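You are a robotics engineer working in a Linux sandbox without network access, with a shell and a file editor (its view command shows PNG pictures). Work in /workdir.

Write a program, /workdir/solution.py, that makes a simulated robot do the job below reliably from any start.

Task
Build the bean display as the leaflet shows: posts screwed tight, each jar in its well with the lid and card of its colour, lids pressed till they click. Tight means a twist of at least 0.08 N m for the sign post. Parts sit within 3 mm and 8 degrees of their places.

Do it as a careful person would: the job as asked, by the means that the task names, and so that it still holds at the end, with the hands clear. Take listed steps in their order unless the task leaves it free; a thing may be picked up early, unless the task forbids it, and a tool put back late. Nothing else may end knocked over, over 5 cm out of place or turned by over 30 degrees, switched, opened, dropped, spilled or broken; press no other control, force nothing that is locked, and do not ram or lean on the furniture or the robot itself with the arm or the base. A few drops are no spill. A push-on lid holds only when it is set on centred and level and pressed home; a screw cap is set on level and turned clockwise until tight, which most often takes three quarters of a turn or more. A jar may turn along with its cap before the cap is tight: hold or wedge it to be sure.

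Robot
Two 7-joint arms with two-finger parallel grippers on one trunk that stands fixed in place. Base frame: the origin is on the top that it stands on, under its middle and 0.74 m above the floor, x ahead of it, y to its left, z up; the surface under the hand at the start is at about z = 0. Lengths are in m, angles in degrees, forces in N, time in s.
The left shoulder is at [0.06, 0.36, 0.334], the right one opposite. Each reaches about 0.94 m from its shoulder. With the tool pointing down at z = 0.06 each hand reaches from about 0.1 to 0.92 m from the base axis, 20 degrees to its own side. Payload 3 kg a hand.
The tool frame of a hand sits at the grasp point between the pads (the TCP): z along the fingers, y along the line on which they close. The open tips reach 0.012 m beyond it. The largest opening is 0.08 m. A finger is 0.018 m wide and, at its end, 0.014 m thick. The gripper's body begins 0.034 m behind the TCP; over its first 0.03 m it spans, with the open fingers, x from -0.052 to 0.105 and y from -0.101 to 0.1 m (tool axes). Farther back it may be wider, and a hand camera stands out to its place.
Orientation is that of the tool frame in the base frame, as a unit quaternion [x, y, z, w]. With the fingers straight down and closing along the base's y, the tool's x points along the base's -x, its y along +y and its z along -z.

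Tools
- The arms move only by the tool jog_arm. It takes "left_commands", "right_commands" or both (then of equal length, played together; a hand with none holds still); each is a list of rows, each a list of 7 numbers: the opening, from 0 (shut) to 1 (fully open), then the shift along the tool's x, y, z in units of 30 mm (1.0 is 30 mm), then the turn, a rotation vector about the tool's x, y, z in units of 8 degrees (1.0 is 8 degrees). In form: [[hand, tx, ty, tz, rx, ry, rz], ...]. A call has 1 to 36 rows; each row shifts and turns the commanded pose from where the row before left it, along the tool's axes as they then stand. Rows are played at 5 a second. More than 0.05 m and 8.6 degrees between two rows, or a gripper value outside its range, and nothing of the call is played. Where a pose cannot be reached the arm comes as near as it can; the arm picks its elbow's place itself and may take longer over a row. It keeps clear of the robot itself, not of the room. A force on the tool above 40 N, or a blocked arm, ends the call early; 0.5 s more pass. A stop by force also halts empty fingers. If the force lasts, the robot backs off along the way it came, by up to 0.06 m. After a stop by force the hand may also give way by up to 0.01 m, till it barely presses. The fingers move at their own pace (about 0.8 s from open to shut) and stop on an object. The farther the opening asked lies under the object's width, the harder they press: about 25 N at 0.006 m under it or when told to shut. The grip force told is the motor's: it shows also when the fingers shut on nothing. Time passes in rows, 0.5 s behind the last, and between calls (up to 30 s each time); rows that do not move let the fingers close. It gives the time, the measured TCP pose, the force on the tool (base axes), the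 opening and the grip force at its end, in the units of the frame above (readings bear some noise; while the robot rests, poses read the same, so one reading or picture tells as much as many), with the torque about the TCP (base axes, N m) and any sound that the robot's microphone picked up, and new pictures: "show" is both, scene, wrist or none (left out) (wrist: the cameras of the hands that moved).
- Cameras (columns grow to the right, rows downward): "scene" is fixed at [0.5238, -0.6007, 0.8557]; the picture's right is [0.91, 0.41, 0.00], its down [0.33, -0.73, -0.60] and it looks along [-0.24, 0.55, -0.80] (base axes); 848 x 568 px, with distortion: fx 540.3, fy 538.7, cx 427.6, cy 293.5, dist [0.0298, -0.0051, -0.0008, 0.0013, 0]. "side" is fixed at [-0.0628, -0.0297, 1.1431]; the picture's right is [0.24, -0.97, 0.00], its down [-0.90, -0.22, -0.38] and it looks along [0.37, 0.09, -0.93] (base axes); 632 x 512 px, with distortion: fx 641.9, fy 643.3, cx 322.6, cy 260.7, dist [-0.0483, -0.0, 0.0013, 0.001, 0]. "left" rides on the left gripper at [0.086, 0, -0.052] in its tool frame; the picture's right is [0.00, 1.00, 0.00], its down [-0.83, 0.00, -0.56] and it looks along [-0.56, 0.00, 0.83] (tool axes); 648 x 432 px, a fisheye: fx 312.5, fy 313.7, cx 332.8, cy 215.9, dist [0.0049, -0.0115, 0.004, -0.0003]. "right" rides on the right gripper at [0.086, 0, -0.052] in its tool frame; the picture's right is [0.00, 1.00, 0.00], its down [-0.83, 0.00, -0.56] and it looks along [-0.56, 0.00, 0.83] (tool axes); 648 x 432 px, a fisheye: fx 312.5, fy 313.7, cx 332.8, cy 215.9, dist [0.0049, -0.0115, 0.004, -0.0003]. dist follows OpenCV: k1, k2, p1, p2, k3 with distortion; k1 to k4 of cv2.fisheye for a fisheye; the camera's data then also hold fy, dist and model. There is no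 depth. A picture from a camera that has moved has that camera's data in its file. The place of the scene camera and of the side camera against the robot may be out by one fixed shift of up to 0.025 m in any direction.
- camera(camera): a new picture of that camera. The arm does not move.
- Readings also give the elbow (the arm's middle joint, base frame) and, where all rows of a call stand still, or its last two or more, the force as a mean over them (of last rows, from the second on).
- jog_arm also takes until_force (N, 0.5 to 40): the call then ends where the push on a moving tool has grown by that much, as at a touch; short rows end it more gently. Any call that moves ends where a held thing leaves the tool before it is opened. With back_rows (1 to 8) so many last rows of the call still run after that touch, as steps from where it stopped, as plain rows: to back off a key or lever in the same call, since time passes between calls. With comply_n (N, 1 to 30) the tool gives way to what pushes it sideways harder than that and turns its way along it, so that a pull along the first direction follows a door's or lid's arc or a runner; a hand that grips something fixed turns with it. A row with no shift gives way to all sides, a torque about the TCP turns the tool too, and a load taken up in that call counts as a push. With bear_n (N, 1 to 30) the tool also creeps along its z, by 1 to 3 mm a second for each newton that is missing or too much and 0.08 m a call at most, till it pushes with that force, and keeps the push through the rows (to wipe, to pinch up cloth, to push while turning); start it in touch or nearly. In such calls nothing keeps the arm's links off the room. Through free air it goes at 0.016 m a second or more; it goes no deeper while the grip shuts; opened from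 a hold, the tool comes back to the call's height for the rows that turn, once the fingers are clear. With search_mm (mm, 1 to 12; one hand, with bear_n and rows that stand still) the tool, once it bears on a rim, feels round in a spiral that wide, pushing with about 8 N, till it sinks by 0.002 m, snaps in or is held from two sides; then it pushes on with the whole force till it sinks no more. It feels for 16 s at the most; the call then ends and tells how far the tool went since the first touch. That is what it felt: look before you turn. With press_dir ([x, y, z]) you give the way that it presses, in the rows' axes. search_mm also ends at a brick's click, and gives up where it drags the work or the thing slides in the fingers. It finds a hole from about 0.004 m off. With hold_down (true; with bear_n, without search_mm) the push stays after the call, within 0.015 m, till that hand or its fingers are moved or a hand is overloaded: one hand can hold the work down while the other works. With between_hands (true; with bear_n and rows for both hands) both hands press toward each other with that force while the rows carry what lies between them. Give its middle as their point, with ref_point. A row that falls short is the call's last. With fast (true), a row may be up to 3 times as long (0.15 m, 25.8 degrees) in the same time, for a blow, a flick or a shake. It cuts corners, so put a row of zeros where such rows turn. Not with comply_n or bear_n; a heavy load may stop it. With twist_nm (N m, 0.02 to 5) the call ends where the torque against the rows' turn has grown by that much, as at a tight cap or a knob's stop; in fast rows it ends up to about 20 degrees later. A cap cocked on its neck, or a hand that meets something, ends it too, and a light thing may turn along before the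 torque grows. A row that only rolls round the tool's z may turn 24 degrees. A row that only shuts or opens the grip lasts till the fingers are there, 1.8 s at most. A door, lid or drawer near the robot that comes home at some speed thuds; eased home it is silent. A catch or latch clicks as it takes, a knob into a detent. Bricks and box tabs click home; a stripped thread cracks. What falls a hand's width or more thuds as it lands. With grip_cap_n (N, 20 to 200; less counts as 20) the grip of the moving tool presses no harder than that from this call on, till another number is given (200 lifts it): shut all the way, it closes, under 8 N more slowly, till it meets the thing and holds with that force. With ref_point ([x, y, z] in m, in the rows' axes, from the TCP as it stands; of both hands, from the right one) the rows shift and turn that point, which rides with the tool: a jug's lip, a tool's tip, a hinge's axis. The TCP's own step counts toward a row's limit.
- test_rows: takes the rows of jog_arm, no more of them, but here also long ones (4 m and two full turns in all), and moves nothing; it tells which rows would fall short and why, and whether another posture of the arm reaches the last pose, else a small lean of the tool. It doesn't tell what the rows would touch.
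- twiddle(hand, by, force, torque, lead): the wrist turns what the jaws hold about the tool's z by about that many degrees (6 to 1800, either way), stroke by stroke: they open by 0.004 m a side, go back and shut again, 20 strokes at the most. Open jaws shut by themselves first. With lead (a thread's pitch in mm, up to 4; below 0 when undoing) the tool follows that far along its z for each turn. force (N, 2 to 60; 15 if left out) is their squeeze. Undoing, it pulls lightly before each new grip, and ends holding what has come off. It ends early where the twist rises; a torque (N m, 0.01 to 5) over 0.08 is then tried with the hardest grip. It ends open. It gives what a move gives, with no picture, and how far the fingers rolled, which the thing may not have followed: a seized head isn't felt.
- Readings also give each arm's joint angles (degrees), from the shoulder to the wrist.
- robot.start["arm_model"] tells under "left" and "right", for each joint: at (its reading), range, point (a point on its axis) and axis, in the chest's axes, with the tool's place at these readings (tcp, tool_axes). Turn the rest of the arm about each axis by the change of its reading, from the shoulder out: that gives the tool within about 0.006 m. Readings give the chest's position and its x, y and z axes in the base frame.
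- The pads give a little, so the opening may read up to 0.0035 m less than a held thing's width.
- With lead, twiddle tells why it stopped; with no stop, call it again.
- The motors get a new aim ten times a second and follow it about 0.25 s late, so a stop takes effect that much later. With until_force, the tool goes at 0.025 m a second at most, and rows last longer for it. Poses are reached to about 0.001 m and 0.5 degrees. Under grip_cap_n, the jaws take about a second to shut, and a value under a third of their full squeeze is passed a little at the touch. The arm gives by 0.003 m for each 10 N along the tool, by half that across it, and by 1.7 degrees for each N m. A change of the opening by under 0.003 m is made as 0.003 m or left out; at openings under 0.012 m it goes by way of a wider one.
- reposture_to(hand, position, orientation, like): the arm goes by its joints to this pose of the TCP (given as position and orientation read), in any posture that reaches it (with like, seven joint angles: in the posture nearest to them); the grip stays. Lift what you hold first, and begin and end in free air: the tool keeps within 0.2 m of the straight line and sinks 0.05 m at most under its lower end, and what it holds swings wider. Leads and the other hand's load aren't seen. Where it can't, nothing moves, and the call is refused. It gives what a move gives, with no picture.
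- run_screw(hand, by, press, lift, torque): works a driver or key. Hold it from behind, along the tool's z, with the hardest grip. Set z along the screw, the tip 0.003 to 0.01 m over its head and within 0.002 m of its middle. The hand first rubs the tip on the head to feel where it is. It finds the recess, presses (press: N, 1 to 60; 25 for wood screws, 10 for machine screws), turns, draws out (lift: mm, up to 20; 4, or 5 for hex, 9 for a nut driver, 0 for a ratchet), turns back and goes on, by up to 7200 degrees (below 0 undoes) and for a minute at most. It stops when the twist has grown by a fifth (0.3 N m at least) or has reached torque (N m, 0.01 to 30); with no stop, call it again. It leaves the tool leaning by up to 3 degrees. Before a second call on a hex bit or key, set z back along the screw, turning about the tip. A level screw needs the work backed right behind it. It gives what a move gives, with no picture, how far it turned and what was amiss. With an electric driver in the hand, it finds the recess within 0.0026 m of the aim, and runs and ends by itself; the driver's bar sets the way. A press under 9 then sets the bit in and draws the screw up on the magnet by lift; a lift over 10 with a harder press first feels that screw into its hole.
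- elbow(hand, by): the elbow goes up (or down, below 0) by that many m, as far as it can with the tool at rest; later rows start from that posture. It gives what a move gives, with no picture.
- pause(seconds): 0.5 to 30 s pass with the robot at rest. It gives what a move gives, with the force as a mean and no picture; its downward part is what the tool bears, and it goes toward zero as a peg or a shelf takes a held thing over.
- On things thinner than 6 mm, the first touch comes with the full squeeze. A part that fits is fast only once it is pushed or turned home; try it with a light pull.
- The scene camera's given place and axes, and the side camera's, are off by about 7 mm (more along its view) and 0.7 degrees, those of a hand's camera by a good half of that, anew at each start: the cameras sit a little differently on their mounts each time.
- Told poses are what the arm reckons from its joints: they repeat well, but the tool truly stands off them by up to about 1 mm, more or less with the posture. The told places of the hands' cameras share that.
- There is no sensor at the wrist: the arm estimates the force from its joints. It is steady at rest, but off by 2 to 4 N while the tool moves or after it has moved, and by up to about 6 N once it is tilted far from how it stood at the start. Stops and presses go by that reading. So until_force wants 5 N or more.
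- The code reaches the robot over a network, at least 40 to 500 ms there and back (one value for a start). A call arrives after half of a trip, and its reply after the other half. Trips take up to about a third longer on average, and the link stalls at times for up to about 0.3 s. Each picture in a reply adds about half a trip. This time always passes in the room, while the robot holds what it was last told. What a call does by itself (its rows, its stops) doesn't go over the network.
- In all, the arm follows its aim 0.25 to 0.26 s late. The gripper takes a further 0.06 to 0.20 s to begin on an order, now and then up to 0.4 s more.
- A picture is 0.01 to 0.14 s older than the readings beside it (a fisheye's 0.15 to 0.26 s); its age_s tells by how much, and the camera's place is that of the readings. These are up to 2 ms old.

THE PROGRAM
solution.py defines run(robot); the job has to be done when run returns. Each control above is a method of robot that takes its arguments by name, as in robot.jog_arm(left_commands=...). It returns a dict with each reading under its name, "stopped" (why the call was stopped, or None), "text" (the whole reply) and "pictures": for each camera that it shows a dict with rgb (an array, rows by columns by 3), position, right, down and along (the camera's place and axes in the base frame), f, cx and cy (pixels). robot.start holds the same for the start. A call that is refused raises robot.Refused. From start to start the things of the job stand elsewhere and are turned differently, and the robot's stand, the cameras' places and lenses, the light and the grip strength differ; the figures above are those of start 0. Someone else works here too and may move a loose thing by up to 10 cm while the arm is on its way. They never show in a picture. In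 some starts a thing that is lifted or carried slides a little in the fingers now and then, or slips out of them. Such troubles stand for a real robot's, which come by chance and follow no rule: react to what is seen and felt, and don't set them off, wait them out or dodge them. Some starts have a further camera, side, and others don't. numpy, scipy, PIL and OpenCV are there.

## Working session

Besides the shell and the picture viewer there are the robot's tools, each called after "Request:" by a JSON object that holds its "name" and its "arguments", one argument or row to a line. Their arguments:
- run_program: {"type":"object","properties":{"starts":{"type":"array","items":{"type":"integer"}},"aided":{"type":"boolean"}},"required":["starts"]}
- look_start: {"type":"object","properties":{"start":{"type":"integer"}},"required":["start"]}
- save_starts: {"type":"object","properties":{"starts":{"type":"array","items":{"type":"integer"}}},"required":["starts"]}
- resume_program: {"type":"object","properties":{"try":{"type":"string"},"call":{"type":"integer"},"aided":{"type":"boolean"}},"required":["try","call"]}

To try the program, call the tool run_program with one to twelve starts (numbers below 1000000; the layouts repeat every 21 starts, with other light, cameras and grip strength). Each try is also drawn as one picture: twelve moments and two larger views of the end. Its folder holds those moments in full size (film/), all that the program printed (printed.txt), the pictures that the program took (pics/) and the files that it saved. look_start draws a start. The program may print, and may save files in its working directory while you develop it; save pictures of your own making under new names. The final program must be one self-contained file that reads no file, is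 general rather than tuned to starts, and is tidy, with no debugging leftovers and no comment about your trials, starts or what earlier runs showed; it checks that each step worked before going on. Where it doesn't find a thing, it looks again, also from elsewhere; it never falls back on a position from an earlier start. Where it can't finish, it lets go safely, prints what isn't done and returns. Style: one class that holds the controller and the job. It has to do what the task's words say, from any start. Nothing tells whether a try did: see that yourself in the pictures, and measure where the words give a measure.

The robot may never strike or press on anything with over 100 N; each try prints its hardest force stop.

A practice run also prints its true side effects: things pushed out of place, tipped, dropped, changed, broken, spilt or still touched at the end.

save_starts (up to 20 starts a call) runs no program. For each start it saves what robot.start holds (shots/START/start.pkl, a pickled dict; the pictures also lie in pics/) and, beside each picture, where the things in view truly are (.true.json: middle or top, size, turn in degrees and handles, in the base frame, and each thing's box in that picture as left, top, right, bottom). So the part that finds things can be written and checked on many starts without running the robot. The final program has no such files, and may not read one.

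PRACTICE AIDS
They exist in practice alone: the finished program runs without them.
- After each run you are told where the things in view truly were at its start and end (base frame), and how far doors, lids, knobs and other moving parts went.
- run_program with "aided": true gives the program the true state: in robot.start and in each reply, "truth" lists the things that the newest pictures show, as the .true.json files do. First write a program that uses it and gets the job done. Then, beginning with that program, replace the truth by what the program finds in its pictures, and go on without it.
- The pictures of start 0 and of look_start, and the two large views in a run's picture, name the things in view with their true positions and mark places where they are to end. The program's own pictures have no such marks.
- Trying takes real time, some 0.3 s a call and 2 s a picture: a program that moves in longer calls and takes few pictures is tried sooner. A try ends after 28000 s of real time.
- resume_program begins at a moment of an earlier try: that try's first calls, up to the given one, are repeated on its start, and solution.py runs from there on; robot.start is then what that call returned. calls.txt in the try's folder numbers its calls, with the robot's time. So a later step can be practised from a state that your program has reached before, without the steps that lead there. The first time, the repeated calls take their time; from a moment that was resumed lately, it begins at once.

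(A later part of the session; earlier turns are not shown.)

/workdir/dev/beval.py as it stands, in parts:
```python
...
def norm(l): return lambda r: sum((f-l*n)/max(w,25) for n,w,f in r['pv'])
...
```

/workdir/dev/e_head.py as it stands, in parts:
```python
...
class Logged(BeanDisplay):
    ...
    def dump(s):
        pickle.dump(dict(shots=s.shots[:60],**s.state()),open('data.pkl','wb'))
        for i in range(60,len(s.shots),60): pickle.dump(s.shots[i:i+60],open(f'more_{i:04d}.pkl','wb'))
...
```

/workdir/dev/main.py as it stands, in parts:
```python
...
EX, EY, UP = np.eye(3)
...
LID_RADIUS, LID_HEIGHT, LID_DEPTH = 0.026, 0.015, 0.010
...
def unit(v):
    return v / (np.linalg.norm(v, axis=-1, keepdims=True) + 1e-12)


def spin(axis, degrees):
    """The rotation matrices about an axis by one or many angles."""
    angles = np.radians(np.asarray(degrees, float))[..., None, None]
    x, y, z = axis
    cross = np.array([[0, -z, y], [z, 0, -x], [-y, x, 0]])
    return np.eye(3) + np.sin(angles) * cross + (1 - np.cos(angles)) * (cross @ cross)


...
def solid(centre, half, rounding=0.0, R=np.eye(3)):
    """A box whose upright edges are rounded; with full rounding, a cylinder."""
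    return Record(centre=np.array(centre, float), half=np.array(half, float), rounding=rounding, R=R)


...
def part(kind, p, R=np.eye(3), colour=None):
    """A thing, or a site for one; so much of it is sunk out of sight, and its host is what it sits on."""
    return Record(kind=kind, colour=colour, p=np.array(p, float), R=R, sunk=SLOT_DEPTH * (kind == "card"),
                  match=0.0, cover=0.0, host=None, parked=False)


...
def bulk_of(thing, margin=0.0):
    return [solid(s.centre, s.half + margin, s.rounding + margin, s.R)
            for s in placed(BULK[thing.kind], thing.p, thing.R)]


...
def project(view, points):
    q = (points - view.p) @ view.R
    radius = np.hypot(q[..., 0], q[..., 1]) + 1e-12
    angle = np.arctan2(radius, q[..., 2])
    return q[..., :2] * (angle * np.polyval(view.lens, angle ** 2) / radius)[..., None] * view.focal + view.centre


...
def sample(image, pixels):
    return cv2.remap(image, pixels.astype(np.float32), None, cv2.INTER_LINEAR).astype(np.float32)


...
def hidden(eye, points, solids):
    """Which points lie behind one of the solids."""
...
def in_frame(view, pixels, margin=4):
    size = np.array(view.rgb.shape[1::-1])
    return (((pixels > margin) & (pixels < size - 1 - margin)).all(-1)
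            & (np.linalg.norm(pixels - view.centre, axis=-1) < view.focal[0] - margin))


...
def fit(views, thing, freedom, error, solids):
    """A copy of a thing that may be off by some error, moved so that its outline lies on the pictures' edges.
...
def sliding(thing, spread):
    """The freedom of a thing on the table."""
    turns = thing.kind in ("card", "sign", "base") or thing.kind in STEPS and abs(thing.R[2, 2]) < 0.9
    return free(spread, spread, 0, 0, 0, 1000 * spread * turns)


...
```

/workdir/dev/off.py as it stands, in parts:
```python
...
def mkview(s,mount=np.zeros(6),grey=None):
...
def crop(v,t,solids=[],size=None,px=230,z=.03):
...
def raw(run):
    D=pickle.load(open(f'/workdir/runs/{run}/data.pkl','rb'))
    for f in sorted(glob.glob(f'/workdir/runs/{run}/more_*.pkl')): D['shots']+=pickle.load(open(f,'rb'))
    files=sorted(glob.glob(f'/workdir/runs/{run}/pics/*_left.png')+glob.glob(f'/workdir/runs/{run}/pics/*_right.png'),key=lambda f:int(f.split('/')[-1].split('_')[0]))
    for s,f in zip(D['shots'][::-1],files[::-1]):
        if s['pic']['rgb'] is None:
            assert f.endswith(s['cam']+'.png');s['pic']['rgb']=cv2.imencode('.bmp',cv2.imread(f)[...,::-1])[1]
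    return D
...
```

Request:
{"name": "run_program", "arguments": {
  "starts": [67,68,69,70,71,72,73,74],
  "aided": true
}}

```text
start 67: the program ran to its end; ended at 1516 s after 633 calls; force stops 0; side effects: none; picture: runs/033_start67/film.png
truly, at the start (base frame, m): house blend jar middle [0.388, 0.266, 0.031], turned -125.0 degrees; house blend card middle [0.279, -0.522, 0.028], turned -90.0 degrees; highland coffee jar middle [0.106, 0.063, 0.031], turned 131.0 degrees; highland coffee card middle [0.278, -0.442, 0.028], turned -90.0 degrees; filter coffee jar middle [0.071, 0.203, 0.031], turned 0.0 degrees; filter coffee card middle [0.335, -0.521, 0.028], turned -90.0 degrees; valley coffee jar middle [0.229, 0.081, 0.031], turned 61.0 degrees; valley coffee card middle [0.334, -0.441, 0.028], turned -90.0 degrees; brass finial middle [0.398, -0.398, 0.013], turned 176.0 degrees; brass finial middle [0.468, -0.003, 0.013], turned 31.0 degrees; header sign middle [0.358, -0.178, 0.023], turned -89.0 degrees; jar lid middle [0.127, -0.576, 0.008], turned -1.0 degrees; jar lid middle [0.458, -0.159, 0.008], turned -16.0 degrees; jar lid middle [0.462, -0.499, 0.008], turned 139.0 degrees; jar lid middle [0.438, -0.247, 0.008], turned -120.0 degrees; sign post middle [0.366, 0.115, 0.09], turned -74.0 degrees
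truly, at the end (base frame, m): house blend jar middle [0.261, -0.027, 0.045], turned 82.0 degrees; house blend card middle [0.279, -0.522, 0.028], turned -90.0 degrees; highland coffee jar middle [0.265, -0.113, 0.045], turned 163.0 degrees; highland coffee card middle [0.278, -0.442, 0.028], turned -90.0 degrees; filter coffee jar middle [0.271, -0.195, 0.045], turned 77.0 degrees; filter coffee card middle [0.335, -0.521, 0.028], turned -90.0 degrees; valley coffee jar middle [0.275, -0.28, 0.045], turned -85.0 degrees; valley coffee card middle [0.334, -0.441, 0.028], turned -90.0 degrees; brass finial middle [0.317, -0.317, 0.181], turned -149.0 degrees; brass finial middle [0.3, 0.012, 0.181], turned 108.0 degrees; header sign middle [0.309, -0.152, 0.146], turned -87.0 degrees; jar lid middle [0.261, -0.027, 0.074], turned -119.0 degrees; jar lid middle [0.265, -0.113, 0.074], turned -13.0 degrees; jar lid middle [0.271, -0.195, 0.074], turned 142.0 degrees; jar lid middle [0.275, -0.28, 0.074], turned 153.0 degrees; sign post middle [0.317, -0.317, 0.1], turned -112.0 degrees
145 pics; 631 calls; cpu 219 clock 1515.8 MB 212

start 68: the program ran to its end; ended at 1478 s after 479 calls; force stops 0; side effects: none; picture: runs/033_start68/film.png
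truly, at the start (base frame, m): house blend jar middle [0.113, 0.106, 0.031], turned 15.0 degrees; house blend card middle [0.328, -0.49, 0.028], turned -91.0 degrees; highland coffee jar middle [0.238, 0.091, 0.031], turned 140.0 degrees; highland coffee card middle [0.329, -0.41, 0.028], turned -91.0 degrees; filter coffee jar middle [0.421, -0.105, 0.031], turned 0.0 degrees; filter coffee card middle [0.384, -0.492, 0.028], turned -91.0 degrees; valley coffee jar middle [0.267, 0.243, 0.031], turned 79.0 degrees; valley coffee card middle [0.385, -0.412, 0.028], turned -91.0 degrees; brass finial middle [0.461, 0.111, 0.013], turned 179.0 degrees; brass finial middle [0.093, -0.103, 0.013], turned -45.0 degrees; header sign middle [0.354, -0.162, 0.023], turned -91.0 degrees; jar lid middle [0.274, -0.603, 0.008], turned -99.0 degrees; jar lid middle [0.445, -0.004, 0.008], turned 51.0 degrees; jar lid middle [0.112, -0.225, 0.008], turned -66.0 degrees; jar lid middle [0.451, -0.282, 0.008], turned -21.0 degrees; sign post middle [0.398, 0.145, 0.09], turned -90.0 degrees
truly, at the end (base frame, m): house blend jar middle [0.113, 0.106, 0.031], turned 15.0 degrees; house blend card middle [0.328, -0.49, 0.028], turned -91.0 degrees; highland coffee jar middle [0.203, 0.141, 0.031], turned 122.0 degrees; highland coffee card middle [0.329, -0.41, 0.028], turned -91.0 degrees; filter coffee jar middle [0.421, -0.105, 0.031], turned 0.0 degrees; filter coffee card middle [0.384, -0.492, 0.028], turned -91.0 degrees; valley coffee jar middle [0.419, 0.721, 0.025], turned -97.0 degrees; valley coffee card middle [0.385, -0.412, 0.028], turned -91.0 degrees; brass finial middle [0.307, -0.317, 0.181], turned 146.0 degrees; brass finial middle [0.304, 0.012, 0.181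], turned -89.0 degrees; header sign middle [0.306, -0.154, 0.146], turned -89.0 degrees; jar lid middle [0.274, -0.603, 0.008], turned -99.0 degrees; jar lid middle [0.445, -0.004, 0.008], turned 51.0 degrees; jar lid middle [0.112, -0.225, 0.008], turned -66.0 degrees; jar lid middle [0.451, -0.282, 0.008], turned -21.0 degrees; sign post middle [0.307, -0.318, 0.1], turned -145.0 degrees
107 pics; 479 calls; cpu 297 clock 1478.1 MB 217

start 69: the program ran to its end; ended at 1516 s after 617 calls; force stops 0; side effects: none; picture: runs/033_start69/film.png
truly, at the start (base frame, m): house blend jar middle [0.254, 0.079, 0.031], turned 146.0 degrees; house blend card middle [0.292, -0.501, 0.028], turned -95.0 degrees; highland coffee jar middle [0.126, -0.207, 0.031], turned 125.0 degrees; highland coffee card middle [0.298, -0.421, 0.028], turned -95.0 degrees; filter coffee jar middle [0.195, 0.198, 0.031], turned -64.0 degrees; filter coffee card middle [0.347, -0.505, 0.028], turned -95.0 degrees; valley coffee jar middle [0.343, 0.288, 0.031], turned 114.0 degrees; valley coffee card middle [0.354, -0.426, 0.028], turned -95.0 degrees; brass finial middle [0.147, 0.029, 0.013], turned 19.0 degrees; brass finial middle [0.505, 0.136, 0.013], turned 107.0 degrees; header sign middle [0.355, -0.147, 0.023], turned -90.0 degrees; jar lid middle [0.142, -0.461, 0.008], turned -2.0 degrees; jar lid middle [0.419, -0.103, 0.008], turned -177.0 degrees; jar lid middle [0.439, -0.349, 0.008], turned 164.0 degrees; jar lid middle [0.424, -0.528, 0.008], turned 18.0 degrees; sign post middle [0.375, 0.194, 0.09], turned -87.0 degrees
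truly, at the end (base frame, m): house blend jar middle [0.266, -0.025, 0.045], turned 148.0 degrees; house blend card middle [0.292, -0.501, 0.028], turned -95.0 degrees; highland coffee jar middle [0.271, -0.11, 0.045], turned 128.0 degrees; highland coffee card middle [0.298, -0.421, 0.028], turned -95.0 degrees; filter coffee jar middle [0.274, -0.194, 0.045], turned -1.0 degrees; filter coffee card middle [0.347, -0.505, 0.028], turned -95.0 degrees; valley coffee jar middle [0.278, -0.277, 0.045], turned 177.0 degrees; valley coffee card middle [0.354, -0.426, 0.028], turned -95.0 degrees; brass finial middle [0.305, 0.016, 0.181], turned -56.0 degrees; brass finial middle [0.319, -0.315, 0.181], turned 18.0 degrees; header sign middle [0.312, -0.15, 0.146], turned -87.0 degrees; jar lid middle [0.266, -0.025, 0.074], turned -85.0 degrees; jar lid middle [0.271, -0.11, 0.074], turned 156.0 degrees; jar lid middle [0.274, -0.194, 0.074], turned 165.0 degrees; jar lid middle [0.278, -0.277, 0.074], turned 96.0 degrees; sign post middle [0.319, -0.315, 0.1], turned -124.0 degrees
136 pics; 617 calls; cpu 228 clock 1515.5 MB 215

start 70: the program ran to its end; ended at 1408 s after 570 calls; force stops 0; side effects: none; picture: runs/033_start70/film.png
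truly, at the start (base frame, m): house blend jar middle [0.074, -0.194, 0.031], turned -64.0 degrees; house blend card middle [0.382, -0.509, 0.028], turned -105.0 degrees; highland coffee jar middle [0.441, -0.029, 0.031], turned -132.0 degrees; highland coffee card middle [0.403, -0.432, 0.028], turned -105.0 degrees; filter coffee jar middle [0.532, 0.134, 0.031], turned 27.0 degrees; filter coffee card middle [0.436, -0.524, 0.028], turned -105.0 degrees; valley coffee jar middle [0.267, 0.105, 0.031], turned -41.0 degrees; valley coffee card middle [0.457, -0.447, 0.028], turned -105.0 degrees; brass finial middle [0.481, -0.163, 0.013], turned -165.0 degrees; brass finial middle [0.1, 0.234, 0.013], turned -75.0 degrees; header sign middle [0.357, -0.169, 0.023], turned -87.0 degrees; jar lid middle [0.169, -0.508, 0.008], turned 16.0 degrees; jar lid middle [0.418, -0.185, 0.008], turned -96.0 degrees; jar lid middle [0.265, -0.419, 0.008], turned -125.0 degrees; jar lid middle [0.464, -0.316, 0.008], turned 163.0 degrees; sign post middle [0.403, 0.123, 0.09], turned -85.0 degrees
truly, at the end (base frame, m): house blend jar middle [0.262, -0.021, 0.045], turned 177.0 degrees; house blend card middle [0.382, -0.509, 0.028], turned -105.0 degrees; highland coffee jar middle [0.262, -0.104, 0.045], turned -139.0 degrees; highland coffee card middle [0.403, -0.432, 0.028], turned -105.0 degrees; filter coffee jar middle [0.265, -0.189, 0.045], turned -17.0 degrees; filter coffee card middle [0.436, -0.524, 0.028], turned -105.0 degrees; valley coffee jar middle [0.266, -0.274, 0.045], turned -69.0 degrees; valley coffee card middle [0.457, -0.447, 0.028], turned -105.0 degrees; brass finial middle [0.307, -0.312, 0.181], turned 93.0 degrees; brass finial middle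 [0.3, 0.019, 0.181], turned -89.0 degrees; header sign middle [0.304, -0.147, 0.146], turned -89.0 degrees; jar lid middle [0.262, -0.021, 0.074], turned -120.0 degrees; jar lid middle [0.262, -0.104, 0.074], turned -79.0 degrees; jar lid middle [0.265, -0.189, 0.074], turned -49.0 degrees; jar lid middle [0.266, -0.274, 0.074], turned -62.0 degrees; sign post middle [0.306, -0.311, 0.1], turned -131.0 degrees
130 pics; 567 calls; cpu 261 clock 1408.2 MB 214

start 71: the program ran to its end; ended at 1228 s after 467 calls; force stops 0; side effects: none; picture: runs/033_start71/film.png
truly, at the start (base frame, m): house blend jar middle [0.046, 0.209, 0.031], turned 25.0 degrees; house blend card middle [0.352, -0.399, 0.028], turned -85.0 degrees; highland coffee jar middle [0.135, 0.191, 0.031], turned -71.0 degrees; highland coffee card middle [0.345, -0.319, 0.028], turned -85.0 degrees; filter coffee jar middle [0.117, 0.103, 0.031], turned 2.0 degrees; filter coffee card middle [0.408, -0.394, 0.028], turned -85.0 degrees; valley coffee jar middle [0.324, 0.259, 0.031], turned -88.0 degrees; valley coffee card middle [0.401, -0.314, 0.028], turned -85.0 degrees; brass finial middle [0.441, -0.1, 0.013], turned -27.0 degrees; brass finial middle [0.428, 0.126, 0.013], turned -66.0 degrees; header sign middle [0.354, 0.003, 0.023], turned -91.0 degrees; jar lid middle [0.25, -0.426, 0.008], turned 152.0 degrees; jar lid middle [0.447, 0.045, 0.008], turned -146.0 degrees; jar lid middle [0.216, -0.311, 0.008], turned -19.0 degrees; jar lid middle [0.447, -0.168, 0.008], turned -154.0 degrees; sign post middle [0.428, 0.269, 0.09], turned -73.0 degrees
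truly, at the end (base frame, m): house blend jar middle [0.236, 0.081, 0.059], turned -18.0 degrees; house blend card middle [0.352, -0.399, 0.028], turned -85.0 degrees; highland coffee jar middle [0.259, 0.023, 0.045], turned -176.0 degrees; highland coffee card middle [0.345, -0.319, 0.028], turned -85.0 degrees; filter coffee jar middle [0.259, -0.063, 0.045], turned 60.0 degrees; filter coffee card middle [0.408, -0.394, 0.028], turned -85.0 degrees; valley coffee jar middle [0.259, -0.147, 0.045], turned 2.0 degrees; valley coffee card middle [0.401, -0.314, 0.028], turned -85.0 degrees; brass finial middle [0.3, -0.185, 0.181], turned 93.0 degrees; brass finial middle [0.299, 0.145, 0.181], turned -100.0 degrees; header sign middle [0.299, -0.021, 0.146], turned -90.0 degrees; jar lid middle [0.25, -0.426, 0.008], turned 152.0 degrees; jar lid middle [0.447, 0.045, 0.008], turned -146.0 degrees; jar lid middle [0.261, -0.067, 0.084], turned -13.0 degrees; jar lid middle [0.447, -0.168, 0.008], turned -154.0 degrees; sign post middle [0.299, -0.185, 0.1], turned -109.0 degrees
100 pics; 467 calls; cpu 240 clock 1228.2 MB 217

start 72: the program ran to its end; ended at 1455 s after 608 calls; force stops 0; side effects: none; picture: runs/033_start72/film.png
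truly, at the start (base frame, m): house blend jar middle [0.219, 0.355, 0.031], turned -33.0 degrees; house blend card middle [0.273, -0.391, 0.028], turned -92.0 degrees; highland coffee jar middle [0.011, 0.098, 0.031], turned 72.0 degrees; highland coffee card middle [0.275, -0.311, 0.028], turned -92.0 degrees; filter coffee jar middle [0.341, 0.333, 0.031], turned 79.0 degrees; filter coffee card middle [0.329, -0.393, 0.028], turned -92.0 degrees; valley coffee jar middle [0.171, 0.253, 0.031], turned -70.0 degrees; valley coffee card middle [0.331, -0.313, 0.028], turned -92.0 degrees; brass finial middle [0.425, 0.002, 0.013], turned -94.0 degrees; brass finial middle [0.088, 0.195, 0.013], turned -36.0 degrees; header sign middle [0.318, -0.002, 0.023], turned -83.0 degrees; jar lid middle [0.195, -0.502, 0.008], turned -76.0 degrees; jar lid middle [0.411, -0.187, 0.008], turned -103.0 degrees; jar lid middle [0.297, -0.514, 0.008], turned 100.0 degrees; jar lid middle [0.503, -0.333, 0.008], turned 117.0 degrees; sign post middle [0.412, 0.189, 0.09], turned -98.0 degrees
truly, at the end (base frame, m): house blend jar middle [0.237, 0.053, 0.045], turned -128.0 degrees; house blend card middle [0.273, -0.391, 0.028], turned -92.0 degrees; highland coffee jar middle [0.231, -0.032, 0.045], turned 53.0 degrees; highland coffee card middle [0.275, -0.311, 0.028], turned -92.0 degrees; filter coffee jar middle [0.224, -0.116, 0.045], turned 149.0 degrees; filter coffee card middle [0.329, -0.393, 0.028], turned -92.0 degrees; valley coffee jar middle [0.216, -0.198, 0.045], turned -113.0 degrees; valley coffee card middle [0.331, -0.313, 0.028], turned -92.0 degrees; brass finial middle [0.28, 0.087, 0.181], turned 170.0 degrees; brass finial middle [0.282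, 0.122, 0.01], turned 90.0 degrees; header sign middle [0.266, -0.077, 0.146], turned -95.0 degrees; jar lid middle [0.237, 0.053, 0.074], turned 142.0 degrees; jar lid middle [0.231, -0.032, 0.074], turned -63.0 degrees; jar lid middle [0.224, -0.116, 0.074], turned -160.0 degrees; jar lid middle [0.216, -0.198, 0.074], turned -98.0 degrees; sign post middle [0.253, -0.242, 0.1], turned -143.0 degrees
134 pics; 608 calls; cpu 257 clock 1455.1 MB 238

start 73: the program ran to its end; ended at 1562 s after 566 calls; force stops 0; side effects: none; picture: runs/033_start73/film.png
truly, at the start (base frame, m): house blend jar middle [0.302, 0.3, 0.031], turned -167.0 degrees; house blend card middle [0.305, -0.4, 0.028], turned -90.0 degrees; highland coffee jar middle [0.043, 0.184, 0.031], turned -29.0 degrees; highland coffee card middle [0.306, -0.32, 0.028], turned -90.0 degrees; filter coffee jar middle [0.102, 0.095, 0.031], turned 164.0 degrees; filter coffee card middle [0.361, -0.4, 0.028], turned -90.0 degrees; valley coffee jar middle [0.255, 0.189, 0.031], turned 4.0 degrees; valley coffee card middle [0.362, -0.32, 0.028], turned -90.0 degrees; brass finial middle [0.535, 0.209, 0.013], turned 1.0 degrees; brass finial middle [0.44, 0.009, 0.013], turned -167.0 degrees; header sign middle [0.369, -0.072, 0.023], turned -96.0 degrees; jar lid middle [0.463, -0.384, 0.008], turned 172.0 degrees; jar lid middle [0.449, -0.257, 0.008], turned -77.0 degrees; jar lid middle [0.198, -0.429, 0.008], turned -13.0 degrees; jar lid middle [0.109, -0.231, 0.008], turned 59.0 degrees; sign post middle [0.452, 0.215, 0.09], turned -86.0 degrees
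truly, at the end (base frame, m): house blend jar middle [0.259, 0.057, 0.045], turned 101.0 degrees; house blend card middle [0.305, -0.4, 0.028], turned -90.0 degrees; highland coffee jar middle [0.26, -0.027, 0.045], turned -88.0 degrees; highland coffee card middle [0.306, -0.32, 0.028], turned -90.0 degrees; filter coffee jar middle [0.258, -0.11, 0.045], turned 148.0 degrees; filter coffee card middle [0.361, -0.4, 0.028], turned -90.0 degrees; valley coffee jar middle [0.258, -0.194, 0.045], turned 124.0 degrees; valley coffee card middle [0.362, -0.32, 0.028], turned -90.0 degrees; brass finial middle [0.298, -0.234, 0.181], turned -180.0 degrees; brass finial middle [0.3, 0.096, 0.181], turned -107.0 degrees; header sign middle [0.3, -0.068, 0.146], turned -90.0 degrees; jar lid middle [0.259, 0.057, 0.074], turned 50.0 degrees; jar lid middle [0.26, -0.027, 0.074], turned -32.0 degrees; jar lid middle [0.258, -0.11, 0.074], turned 47.0 degrees; jar lid middle [0.258, -0.194, 0.074], turned 105.0 degrees; sign post middle [0.298, -0.234, 0.1], turned -125.0 degrees
131 pics; 566 calls; cpu 235 clock 1561.8 MB 236

start 74: the program ran to its end; ended at 1875 s after 692 calls; force stops 0; side effects: none; picture: runs/033_start74/film.png
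truly, at the start (base frame, m): house blend jar middle [0.284, 0.401, 0.031], turned -98.0 degrees; house blend card middle [0.277, -0.24, 0.028], turned -97.0 degrees; highland coffee jar middle [0.207, 0.406, 0.031], turned -177.0 degrees; highland coffee card middle [0.286, -0.161, 0.028], turned -97.0 degrees; filter coffee jar middle [0.086, 0.145, 0.031], turned 151.0 degrees; filter coffee card middle [0.333, -0.247, 0.028], turned -97.0 degrees; valley coffee jar middle [0.269, 0.524, 0.031], turned -14.0 degrees; valley coffee card middle [0.342, -0.167, 0.028], turned -97.0 degrees; brass finial middle [0.403, 0.219, 0.013], turned -116.0 degrees; brass finial middle [0.151, 0.226, 0.013], turned 157.0 degrees; header sign middle [0.348, 0.111, 0.023], turned -89.0 degrees; jar lid middle [0.436, -0.317, 0.008], turned 51.0 degrees; jar lid middle [0.404, 0.077, 0.008], turned -84.0 degrees; jar lid middle [0.141, -0.132, 0.008], turned -142.0 degrees; jar lid middle [0.406, -0.019, 0.008], turned 96.0 degrees; sign post middle [0.385, 0.461, 0.09], turned -77.0 degrees
truly, at the end (base frame, m): house blend jar middle [0.263, 0.256, 0.045], turned 64.0 degrees; house blend card middle [0.277, -0.24, 0.028], turned -97.0 degrees; highland coffee jar middle [0.262, 0.171, 0.045], turned 93.0 degrees; highland coffee card middle [0.286, -0.161, 0.028], turned -97.0 degrees; filter coffee jar middle [0.261, 0.088, 0.045], turned 135.0 degrees; filter coffee card middle [0.333, -0.247, 0.028], turned -97.0 degrees; valley coffee jar middle [0.259, 0.004, 0.045], turned 136.0 degrees; valley coffee card middle [0.342, -0.167, 0.028], turned -97.0 degrees; brass finial middle [0.3, -0.036, 0.181], turned 123.0 degrees; brass finial middle [0.303, 0.294,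 0.181], turned -92.0 degrees; header sign middle [0.301, 0.13, 0.146], turned -91.0 degrees; jar lid middle [0.263, 0.256, 0.074], turned -160.0 degrees; jar lid middle [0.262, 0.171, 0.074], turned -70.0 degrees; jar lid middle [0.261, 0.088, 0.074], turned 6.0 degrees; jar lid middle [0.259, 0.004, 0.074], turned -70.0 degrees; sign post middle [0.299, -0.036, 0.1], turned -150.0 degrees
152 pics; 692 calls; cpu 370 clock 1874.7 MB 211
```

```bash
cd /workdir && for s in 67 68 69 70 71 72 73 74; do echo "## $s"; grep -E "TEST DROP|RELOCATE|FOUND|STEP FAILED|STOW|FINISH FALSE|NOT SEEN|lower False|REFUSED|SHORT|Error|heard (thud|crack|knock)|REFIND" runs/033_start$s/log.txt | cut -c1-110; done
```

```text
## 67
   REFIND BASE [-8.5 -9.4 -0.1] 2.442112410906749
   TEST DROP post hop [301.8  11.7 228. ]
   STOW
   RELOCATE post
   FOUND [  0.6  -0.1 -64.8] lean 0.0 0.61
   TEST DROP blue jar rise [ 70.9 200.5 111.7]
   STOW
   RELOCATE blue jar
   FOUND [ -6.5 -10.5 -69. ] lean 0.0 0.0
   [304] REFUSED reposture_to it found no way there; nothing moved right [ -10.76   20.06  -77.89  163.91 -119
   [305] REFUSED reposture_to it found no way there; nothing moved right [ -10.76   20.06  -77.89  163.91 -119
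   RELOCATE red lid
   FOUND [0.6 0.4 0. ] lean 0.0 1.0
   TEST DROP red lid rise [ 126.3 -576.1   82.1]
   STOW
   RELOCATE red lid
   FOUND [ -6.1  -2.8 -65.1] lean 0.0 0.0
   TEST DROP finial rise [ 396.3 -398.    82.9]
   STOW
   RELOCATE finial
   FOUND [ 15.7 -88.6 -58. ] lean 90.0 0.0
## 68
   REFIND BASE [-3.4 -8.6  0.1] 0.49756327151975505
   TEST DROP post hop [300.4  15.7 229.3]
   STOW
   RELOCATE post
   FOUND [  0.4   0.4 -65.4] lean 0.0 0.58
   TEST DROP yellow jar hop [265.6  50.  227.6]
   [180] heard thud
   STOW
   RELOCATE yellow jar
STEP FAILED jar a jar was lost
   RELOCATE sign
   FOUND [-0.6 11.4  0. ] lean 0.0 0.12
   TEST DROP finial hop [385.1  83.9 242.8]
   [407] heard thud
   STOW
   RELOCATE finial
   FOUND [   1.2   -1.1 -208.3] lean 2.0 0.0
## 69
   REFIND BASE [-6.4 -7.7  0. ] 2.4116001163123766
   TEST DROP post hop [302.9  12.7 228.2]
   STOW
   RELOCATE post
   FOUND [  0.6   0.7 -64.8] lean 0.0 0.61
   TEST DROP blue jar rise [196.3 197.5 112.2]
   STOW
   RELOCATE blue jar
   FOUND [ 14.8 -13.9 -68.9] lean 0.0 0.0
   TEST DROP red lid hop [ 229.  -479.2  146.2]
   [329] heard thud
   STOW
   RELOCATE red lid
   FOUND [ -37.4  -49.2 -113.1] lean 180.0 0.01
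   TEST DROP finial hop [186.8 129.1 283.3]
   [548] heard thud
   STOW
   RELOCATE finial
   FOUND [   1.5    0.4 -267.8] lean 0.0 0.0
## 70
   REFIND BASE [-1.  -7.5  0.1] 0.6877036676287609
   TEST DROP post hop [301.4  17.6 228.5]
   STOW
   RELOCATE post
   FOUND [ -0.1  -0.3 -65.1] lean 0.0 0.58
   TEST DROP yellow jar rise [268.  106.1 112.4]
   STOW
   RELOCATE yellow jar
   FOUND [ 13.3  -3.4 -69.4] lean 0.0 0.0
   TEST DROP red lid rise [ 169.3 -508.    82.6]
   STOW
   RELOCATE red lid
   FOUND [ -0.4  -0.2 -64.8] lean 0.0 0.0
   [373] REFUSED reposture_to it found no way there; nothing moved left [ -3.64 -27.13  66.18 164.83 -61.35 -2
   [374] REFUSED reposture_to it found no way there; nothing moved left [ -3.64 -27.13  66.18 164.83 -61.35 -2
   [374] REFUSED reposture_to it found no way there; nothing moved left [  5.63 -28.27  60.74 165.02 -53.47 -1
   TEST DROP finial rise [ 481.2 -163.1   82.6]
   STOW
   RELOCATE finial
   FOUND [  1.4  -6.5 -67.9] lean 0.0 0.08
## 71
   TEST DROP post hop [298.6 144.2 229.1]
   STOW
   RELOCATE post
   FOUND [  0.    4.8 -58.6] lean 29.0 0.0
   TEST DROP red jar hop [234.7  80.8 216.3]
   [168] heard thud
   STOW
   RELOCATE red jar
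   FOUND [   8.     7.1 -182.3] lean 22.0 0.0
STEP FAILED jar no way was found to seat each jar
   TEST DROP blue lid hop [ 231.5 -262.6  198.9]
   [281] heard thud
   STOW
   RELOCATE blue lid
   FOUND [   8.8   12.1 -184.4] lean 0.0 0.01
   [315] lower False off [-1.7 -2.1  9.9] F [0.5 1.7 2.2] w 0.0515
   [325] lower False off [ 3.  -0.3  9.9] F [-1.1  0.3  2.1] w 0.0512
   [339] lower False off [ 3.4 -1.7  9.2] F [-0.6  1.7  2.6] w 0.051
   [349] lower False off [-0.8 -2.7 10. ] F [0.3 2.1 1.6] w 0.051
   STOW
STEP FAILED lid a lid could be neither seated nor put down
   TEST DROP finial hop [428.4 124.4 202.3]
   [395] heard thud
   STOW
   RELOCATE finial
   FOUND [  16.6    2.  -177.9] lean 90.0 0.0
## 72
   REFIND BASE [-11.7   1.6  -0.2] -4.936975403061489
   TEST DROP post rise [413.1 189.5 218.9]
   STOW
   RELOCATE post
   FOUND [ -0.9  -0.1 -65. ] lean 0.0 0.89
   TEST DROP yellow jar hop [170.4 252.  232.7]
   [165] heard thud
   STOW
   RELOCATE yellow jar
   FOUND [   2.   -18.6 -164.3] lean 90.0 0.0
   TEST DROP red lid rise [ 195.2 -500.7   83.1]
   STOW
   RELOCATE red lid
   FOUND [  4.7   5.3 -65.4] lean 0.0 0.01
   TEST DROP finial hop [210.2 146.  214.1]
   [562] heard thud
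   STOW
   RELOCATE finial
   FOUND [  84.6  -24.7 -187.7] lean 90.0 0.0
STEP FAILED finial no way was found to seat each finial
## 73
   TEST DROP post hop [299.1  95.2 228.3]
   STOW
   RELOCATE post
   FOUND [  0.8   0.6 -65.2] lean 0.0 0.75
   TEST DROP yellow jar rise [255.9 189.8 113.1]
   STOW
   RELOCATE yellow jar
   FOUND [ -3.4  -8.  -69.9] lean 0.0 0.0
   TEST DROP blue lid rise [ 198.2 -428.8   82.7]
   STOW
   RELOCATE blue lid
   FOUND [  0.8   3.4 -64.8] lean 0.0 0.02
   TEST DROP finial rise [441.3   7.6  83.7]
   STOW
   RELOCATE finial
   FOUND [  5.4  -1.7 -68.6] lean 0.0 0.0
## 74
   RELOCATE finial
   FOUND [-55.3   0.2   0. ] lean 0.0 0.0
   TEST DROP finial rise [ 97.5 218.5  85.2]
   STOW
   RELOCATE finial
   FOUND [ -4.5  -3.1 -58.1] lean 90.0 0.0
   TEST DROP post hop [353.7 363.7 228.5]
   STOW
   RELOCATE post
   FOUND [ 23.7 -11.3 -83.5] lean 90.0 0.07
   TEST DROP red jar rise [285.1 399.5 118.4]
   STOW
   RELOCATE red jar
   FOUND [ 36.9  29.5 -43.3] lean 90.0 0.0
   TEST DROP yellow lid rise [407.5 -19.7  81.3]
   STOW
   RELOCATE yellow lid
   FOUND [  0.4  -1.7 -65. ] lean 0.0 0.02
```

```bash
cd /workdir; grep -n -A12 -E "TEST DROP (red jar|blue lid)" runs/033_start71/log.txt | cut -c1-150; grep -n -B3 -A8 "FOUND" runs/033_start71/log.txt | cut -c1-150 | sed -n 12,45p; cat dev/show.py
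```

```text
87:   TEST DROP red jar hop [234.7  80.8 216.3]
88-   [168] heard thud
89-   TRAVEL FAILED right () [ 82.  13. -14. 139. -26.  26.  92.] from [ 58.  -6.  11. 148. -18.  26.  52.] mate [ 59. -20.   0.  70.   0.  85.  -0.]
90-   STOW
91-   RELOCATE red jar
92-      #40 confirms red jar m0.00 c0.92 d[0. 0. 0.] r[0. 0. 0.]
93-      #40 confirms red jar m0.05 c2.00 d[-2.   0.5  0. ] r[0. 0. 0.]
94-      #40 confirms red jar m0.00 c2.00 d[ 0. -0.  0.] r[0. 0. 0.]
95-      #40 confirms red jar m0.00 c1.00 d[0. 0. 0.] r[0. 0. 0.]
96-      #40 confirms red jar m0.00 c1.00 d[0. 0. 0.] r[0. 0. 0.]
97-      #41 confirms red jar m0.00 c1.88 d[0. 0. 0.] r[0. 0. 0.]
98-      #41 confirms red jar m0.05 c2.00 d[-2.   0.5  0. ] r[0. 0. 0.]
99-      #41 confirms red jar m0.01 c3.00 d[0.  0.1 0. ] r[0. 0. 0.]
--
143:   TEST DROP blue lid hop [ 231.5 -262.6  198.9]
144-   [281] heard thud
145-   TRAVEL FAILED left () [ 65.   5.  -0. 144.  -0.  31. -40.] from [ 48.  29.  30. 103. -20.  54. -44.] mate [ 38. -35.   1.  95.   1.  85.  -0.]
146-   STOW
147-   RELOCATE blue lid
148-      #65 confirms blue lid m0.00 c0.00 d[0. 0. 0.] r[0. 0. 0.]
149-      #65 confirms blue lid m0.00 c1.00 d[0. 0. 0.] r[0. 0. 0.]
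150-      #65 confirms blue lid m0.00 c1.02 d[0. 0. 0.] r[0. 0. 0.]
151-      #65 confirms blue lid m0.01 c1.68 d[1.3 0.9 0. ] r[0. 0. 0.]
152-      #65 review finial m0.96 c1.00 d[-0.   0.5  0. ] r[0. 0. 0.]
153-      #65 review finial m1.00 c1.00 d[0.1 1.3 0. ] r[0. 0. 0.]
154-      #65 review sign m0.68 c1.25 d[-0.1 -0.1  0. ] r[0.   0.   0.21]
155-      #65 review red jar m0.00 c0.00 d[0. 0. 0.] r[0. 0. 0.]
66-       {'clock': 328.8, 'head pan, tilt': [-7.1, 68.5], 'fingers rolled': 910.0, 'strokes': 6}
--
113-      #41 review green card m0.93 c2.00 d[ 0.5 -1.1  0. ] r[ 0.    0.   -0.14]
114-      #41 review blue card m0.89 c1.06 d[-0.2  0.6  0. ] r[ 0.    0.   -1.01]
115-      #41 review yellow card m0.84 c2.00 d[ 1.5 -1.9  0. ] r[0.   0.   0.22]
116:   FOUND [   8.     7.1 -182.3] lean 22.0 0.0
117-   CARRY_OUT FAILED
118--- ckpt 183 == yellow jar [324.6 258.9   0. ] -> [ 257.9 -145.6   14.2] left pitch -15 grip [ 0.  0. 43.] cost 2.1 t=600 cpu=168
119-      #42 confirms yellow jar m0.99 c1.00 d[ 0.5 -0.7  0. ] r[0. 0. 0.]
120-      #44 take_aim v2 m0.91 c1.74 d[ 0.6 -0.2  0.2] r1.1 lean1.0 TRUE[-0.7 -0.   0.3] t0
121-   [203] lower True off [ 0.2 -0.3  0. ] F [-0.8  2.   5.5] w 0.051
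122-      #46 seen_in v2 m0.97 c1.50 d[-0.  -0.2 -0.3] r0.3 lean0.0 TRUE[-1.2  0.1  0.1] t0
123-      #48 finish v2 m0.97 c2.00 d[-0.2 -0.4 -0.5] r0.6 lean0.6 TRUE[-1.1 -0.5  0.2] t0
124--- ckpt 209 == green jar [136.2 190.7   0. ] -> [259.3  21.9  14.2] right pitch 0 grip [ 0.  0. 43.] cost 1.6 t=662 cpu=175
--
160-      #65 review green card m0.89 c2.00 d[ 0.4 -0.4  0. ] r[0.   0.   0.09]
161-      #65 review blue card m0.95 c1.21 d[ 1.2 -2.3  0. ] r[0.   0.   0.16]
162-      #65 review yellow card m0.97 c2.00 d[0.2 0.4 0. ] r[ 0.  0. -0.]
163:   FOUND [   8.8   12.1 -184.4] lean 0.0 0.01
164-   CARRY_OUT FAILED
165--- ckpt 289 == blue lid [ 241.  -250.4    0. ] -> [257.6 -61.6  66.2] left pitch 0 grip [ 0.   0.  14.5] cost 2.7 t=818 cpu=197
166-      #66 confirms blue lid m0.93 c1.00 d[-1.4  1.   0. ] r[0. 0. 0.]
167-      #68 take_aim v2 m0.83 c1.55 d[ 0.1 -0.1  0.6] r1.4 lean1.3 TRUE[-0.3 -1.2 -0.1] t180
168-   [312] jog_arm left stopped in row 6 (left hand): FORCE [258.1 -62.4  90. ] [0.2 1.4 3.9]
169-       {'clock': 879.8, 'the left tool went since the first touch': [-0.001, -0.0028, -0.0005], 'head pan, tilt': [-7.1, 68.5]}
170-   [315] bear 8 {'search_mm': 3} sank -0.6 went [-2.  -2.2 -0.7] F [0.5 1.7 2.2]
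171-   [315] lower False off [-1.7 -2.1  9.9] F [0.5 1.7 2.2] w 0.0515
--
218-      #85 review green card m0.00 c0.00 d[0. 0. 0.] r[0. 0. 0.]
219-      #85 review blue card m0.00 c0.00 d[0. 0. 0.] r[0. 0. 0.]
220-      #85 review yellow card m0.00 c0.00 d[0. 0. 0.] r[0. 0. 0.]
221:   FOUND [  16.6    2.  -177.9] lean 90.0 0.0
222-   CARRY_OUT FAILED
223--- ckpt 405 == finial [444.8 125.6  10. ] -> [299.2 145.2 168.2] left pitch -74 grip [-0.  -7.5 22. ] cost 7.2 t=1100 cpu=232
from off import *
# show.py run idx... : raw views with outline overlay of things near the hand
D,V=data(sys.argv[1]);ims=[]
for i in sys.argv[2:]:
    bare=i.endswith('r');v=V[int(i.rstrip('r'))]
    b=BeanDisplay.__new__(BeanDisplay);b.things=v.things;b.held={h:None for h in HANDS}
    im=cv2.resize(np.clip(v.rgb*1.15,0,255).astype(np.uint8),None,fx=1.25,fy=1.25,interpolation=cv2.INTER_CUBIC)
    for t in [] if bare else v.things:
        if t.kind in OUTLINES and np.linalg.norm(t.p-v.p)<.35:
            rows,n=showing(v,t,b.bulks([t]))
            if len(rows)>5:
                off,sure,_=find_edges(v,t,rows,2.5)
                for u,o,s in zip(project(v,OUTLINES[t.kind].point[rows]@t.R.T+t.p),off,sure):
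                    cv2.circle(im,tuple((((u+.5)*1.25-.5)*16).astype(int)),10,(0,255,255) if s>.4 and abs(o)<1.5 else (255,0,255),-1,cv2.LINE_AA,4)
    cv2.putText(im,f'{i} call {v.tag} {v.hand}',(5,20),0,.6,(255,255,0),1);ims.append(im)
sheet(ims,min(2,len(ims)))
```

```bash
cd /workdir/dev && python3 show.py 033_start71 41r 64r 65r 66r
```

```text
(no output)
```

View /workdir/dev/out/a.png

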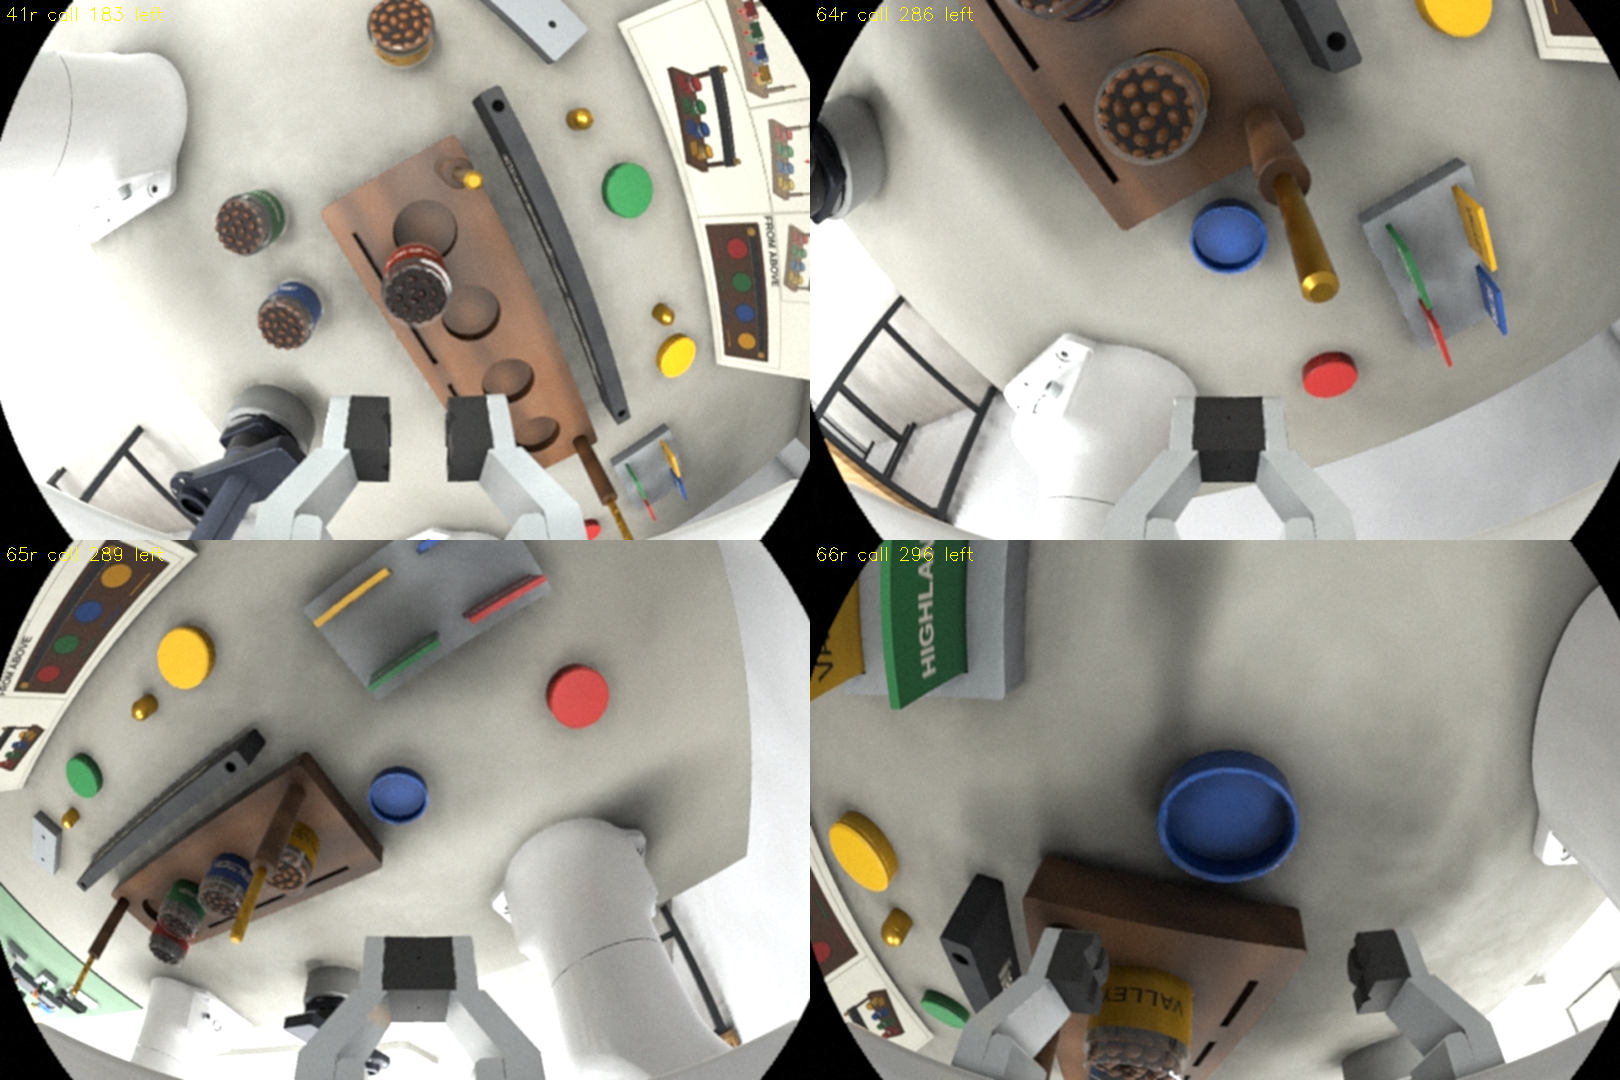

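```bash
cd /workdir && for d in runs/025* runs/026* runs/027* runs/028* runs/029_start4* runs/029_start5* runs/031* runs/032*; do echo "$d: $(grep -E "RELOCATE|FOUND|heard thud" $d/log.txt | sed -E 's/ +/ /g' | cut -c1-48 | tr '\n' '|' | cut -c1-260)"; done
```

```text
runs/025_start14:  RELOCATE green jar True [76.9 15.8 0. ]| RELOCATE yellow jar True [-0.5 0. 0. ]|
runs/025_start21:  RELOCATE red jar True [ 0.4 -0.6 0. ]| RELOCATE red jar True [ 0.7 -0.5 0. ]| RELOCATE blue jar True [-29.3 -60.3 0. ]|
runs/025_start22: 
runs/025_start23:  RELOCATE yellow jar True [1.3 0.6 0. ]|
runs/026_start3: 
runs/027_start24: 
runs/027_start25: 
runs/027_start26: 
runs/027_start27:  RELOCATE blue jar True [1.6 0.7 0. ]|
runs/027_start28: 
runs/027_start29:  RELOCATE blue jar True [-93.4 -15.5 0. ]|
runs/027_start30:  RELOCATE green jar True [-0.2 0.1 0. ]| RELOCATE green jar True [-0.8 0.6 0. ]|
runs/027_start32:  RELOCATE post True [0.9 1.3 0. ]| RELOCATE green jar True [0.1 0.5 0. ]| RELOCATE green jar False [0. 0. 0.]|
runs/027_start36:  RELOCATE yellow jar True [1. 0.4 0. ]| RELOCATE yellow jar True [ -5. 2.1 -69.3]| RELOCATE yellow jar True [1.3 0.6 0. ]|
runs/027_start38:  RELOCATE yellow jar True [1.6 0. 0. ]| RELOCATE red card True [ 0.4 -0.2 0. ]|
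runs/027_start39:  RELOCATE post True [-0.1 -0.1 0. ]| RELOCATE finial False [0. 0. 0.]|
runs/027_start41:  RELOCATE sign True [ 2.1 -2.2 -30.5]| RELOCATE finial True [-0.8 -0.5 0. ]| [515] heard thud| RELOCATE finial True [ 7.5 -18.2 -147.1]| RELOCATE finial True [ 0.3 -0.5 0. ]| RELOCATE finial True [-1.1 -0.6 0. ]| RELOCATE finial True [0.5 0.1 0. ]| RELOCATE fi
runs/028_start24:  RELOCATE yellow jar| FOUND [ 0.7 -0.3 0. ] lean 0.0 0.82|
runs/028_start25: 
runs/028_start39:  RELOCATE green lid| FOUND [ 20.4 -91.5 0. ] lean 0.0 0.0|
runs/028_start41:  RELOCATE yellow jar| p=thing.p;print(' RELOCATE',nm(thing));super().|
runs/029_start44: 
runs/029_start45: 
runs/029_start46:  RELOCATE red lid| FOUND [-0.2 0.4 0. ] lean 0.0 1.0|
runs/029_start47: 
runs/029_start48: 
runs/029_start49:  RELOCATE blue lid| FOUND [ 37.4 -70.9 0. ] lean 0.0 0.06|
runs/029_start51:  RELOCATE post| FOUND [ -0.8 -0.1 -47.6] lean 0.0 0.89| RELOCATE blue card| FOUND [ 1.6 0.4 -79.1] lean 0.0 0.68|
runs/029_start53:  RELOCATE finial| FOUND [ 16.3 -80.8 0. ] lean 0.0 0.0|
runs/031_start66: 
runs/032_start54:  RELOCATE post| p=thing.p;print(' RELOCATE',nm(thing));super().|
runs/032_start55:  RELOCATE red jar| FOUND [ 70.8 -59. 0. ] lean 0.0 0.0|
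runs/032_start56:  RELOCATE green jar| FOUND [ 18.9 -2.6 -63.1] lean 0.0 0.0| RELOCATE blue jar| p=thing.p;print(' RELOCATE',nm(thing));super().|
runs/032_start57: 
runs/032_start58: 
runs/032_start59:  RELOCATE yellow jar| FOUND [-6.8 79.6 0. ] lean 0.0 0.0|
runs/032_start60: 
runs/032_start61: 
runs/032_start62: 
runs/032_start63:  RELOCATE blue jar| FOUND [ -3.9 0.5 -50. ] lean 0.0 0.0|grep: runs/026_start3/log.txt: No such file or directory
```

```bash
cd /workdir/dev && cat > t.py <<'E'
from off import *
import sys
out=[]
for run in sys.argv[2:]:
    D=raw(run)
    for i,s in enumerate(D['shots']):
        L=[u for u in s['truth'] or [] if u['name']=='jar lid' and u['centre'][2]<.012 and u['tilt'] in(0,180)]
        things=pickle.loads(s['things'])
        if not L or len(things)<5: continue
        s['pic']['rgb']=cv2.imdecode(s['pic']['rgb'],1);v=None
        for u in L:
            c=np.array(u['centre']);t=min([t for t in things if t.kind=='lid'],key=lambda t:np.linalg.norm((t.p-c)[:2]))
            if np.linalg.norm(s['pic']['position']-c)>.42: continue
            v=v or mkview(s,D['mount'][s['cam']],D['grey'][s['cam']])
            S=[q for o in things if o is not t for q in bulk_of(o)]
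            g=part('lid',c*[1,1,0],colour=t.colour);g=fit([v],g,sliding(g,.003),.004,S)
            if g.match<.6 or g.cover<.8: continue
            g.p=g.p+np.r_[np.random.normal(0,.0005,2),0]
            spokes=np.linspace(0.1,1,12)[:,None,None]*.022*(spin(UP,range(0,360,20))@EX)
            centre=g.p+LID_HEIGHT*UP;P=centre+spokes;px=project(v,P);tw=v.p-centre
            if not(unit(tw)[2]>.35 and in_frame(v,px).all() and not hidden(v.p,P[-1],v.solids+S).any()): continue
            out.append((run,i,t.colour,u['tilt'],np.linalg.norm(tw),unit(tw)[2],sample(v.rgb,px),crop(v,part('lid',g.p+[0,0,0],colour=t.colour),[solid([0,0,0],[9,9,9])],size=.035,px=90,z=.01)))
        s['pic']['rgb']=None
pickle.dump(out,open(f'out/lids{sys.argv[1]}.pkl','wb'));print(len(out),sum(o[3]==180 for o in out))
E
(OMP_NUM_THREADS=1 python3 t.py a 033_start69 033_start71 029_start18 032_start54 032_start55 032_start57 032_start58 033_start67 033_start68 033_start70 & OMP_NUM_THREADS=1 python3 t.py b 032_start59 032_start60 032_start61 032_start62 032_start63 033_start72 033_start73 033_start74 029_start20; wait) 2>&1 | tail
```

```text
309 0
392 10
```

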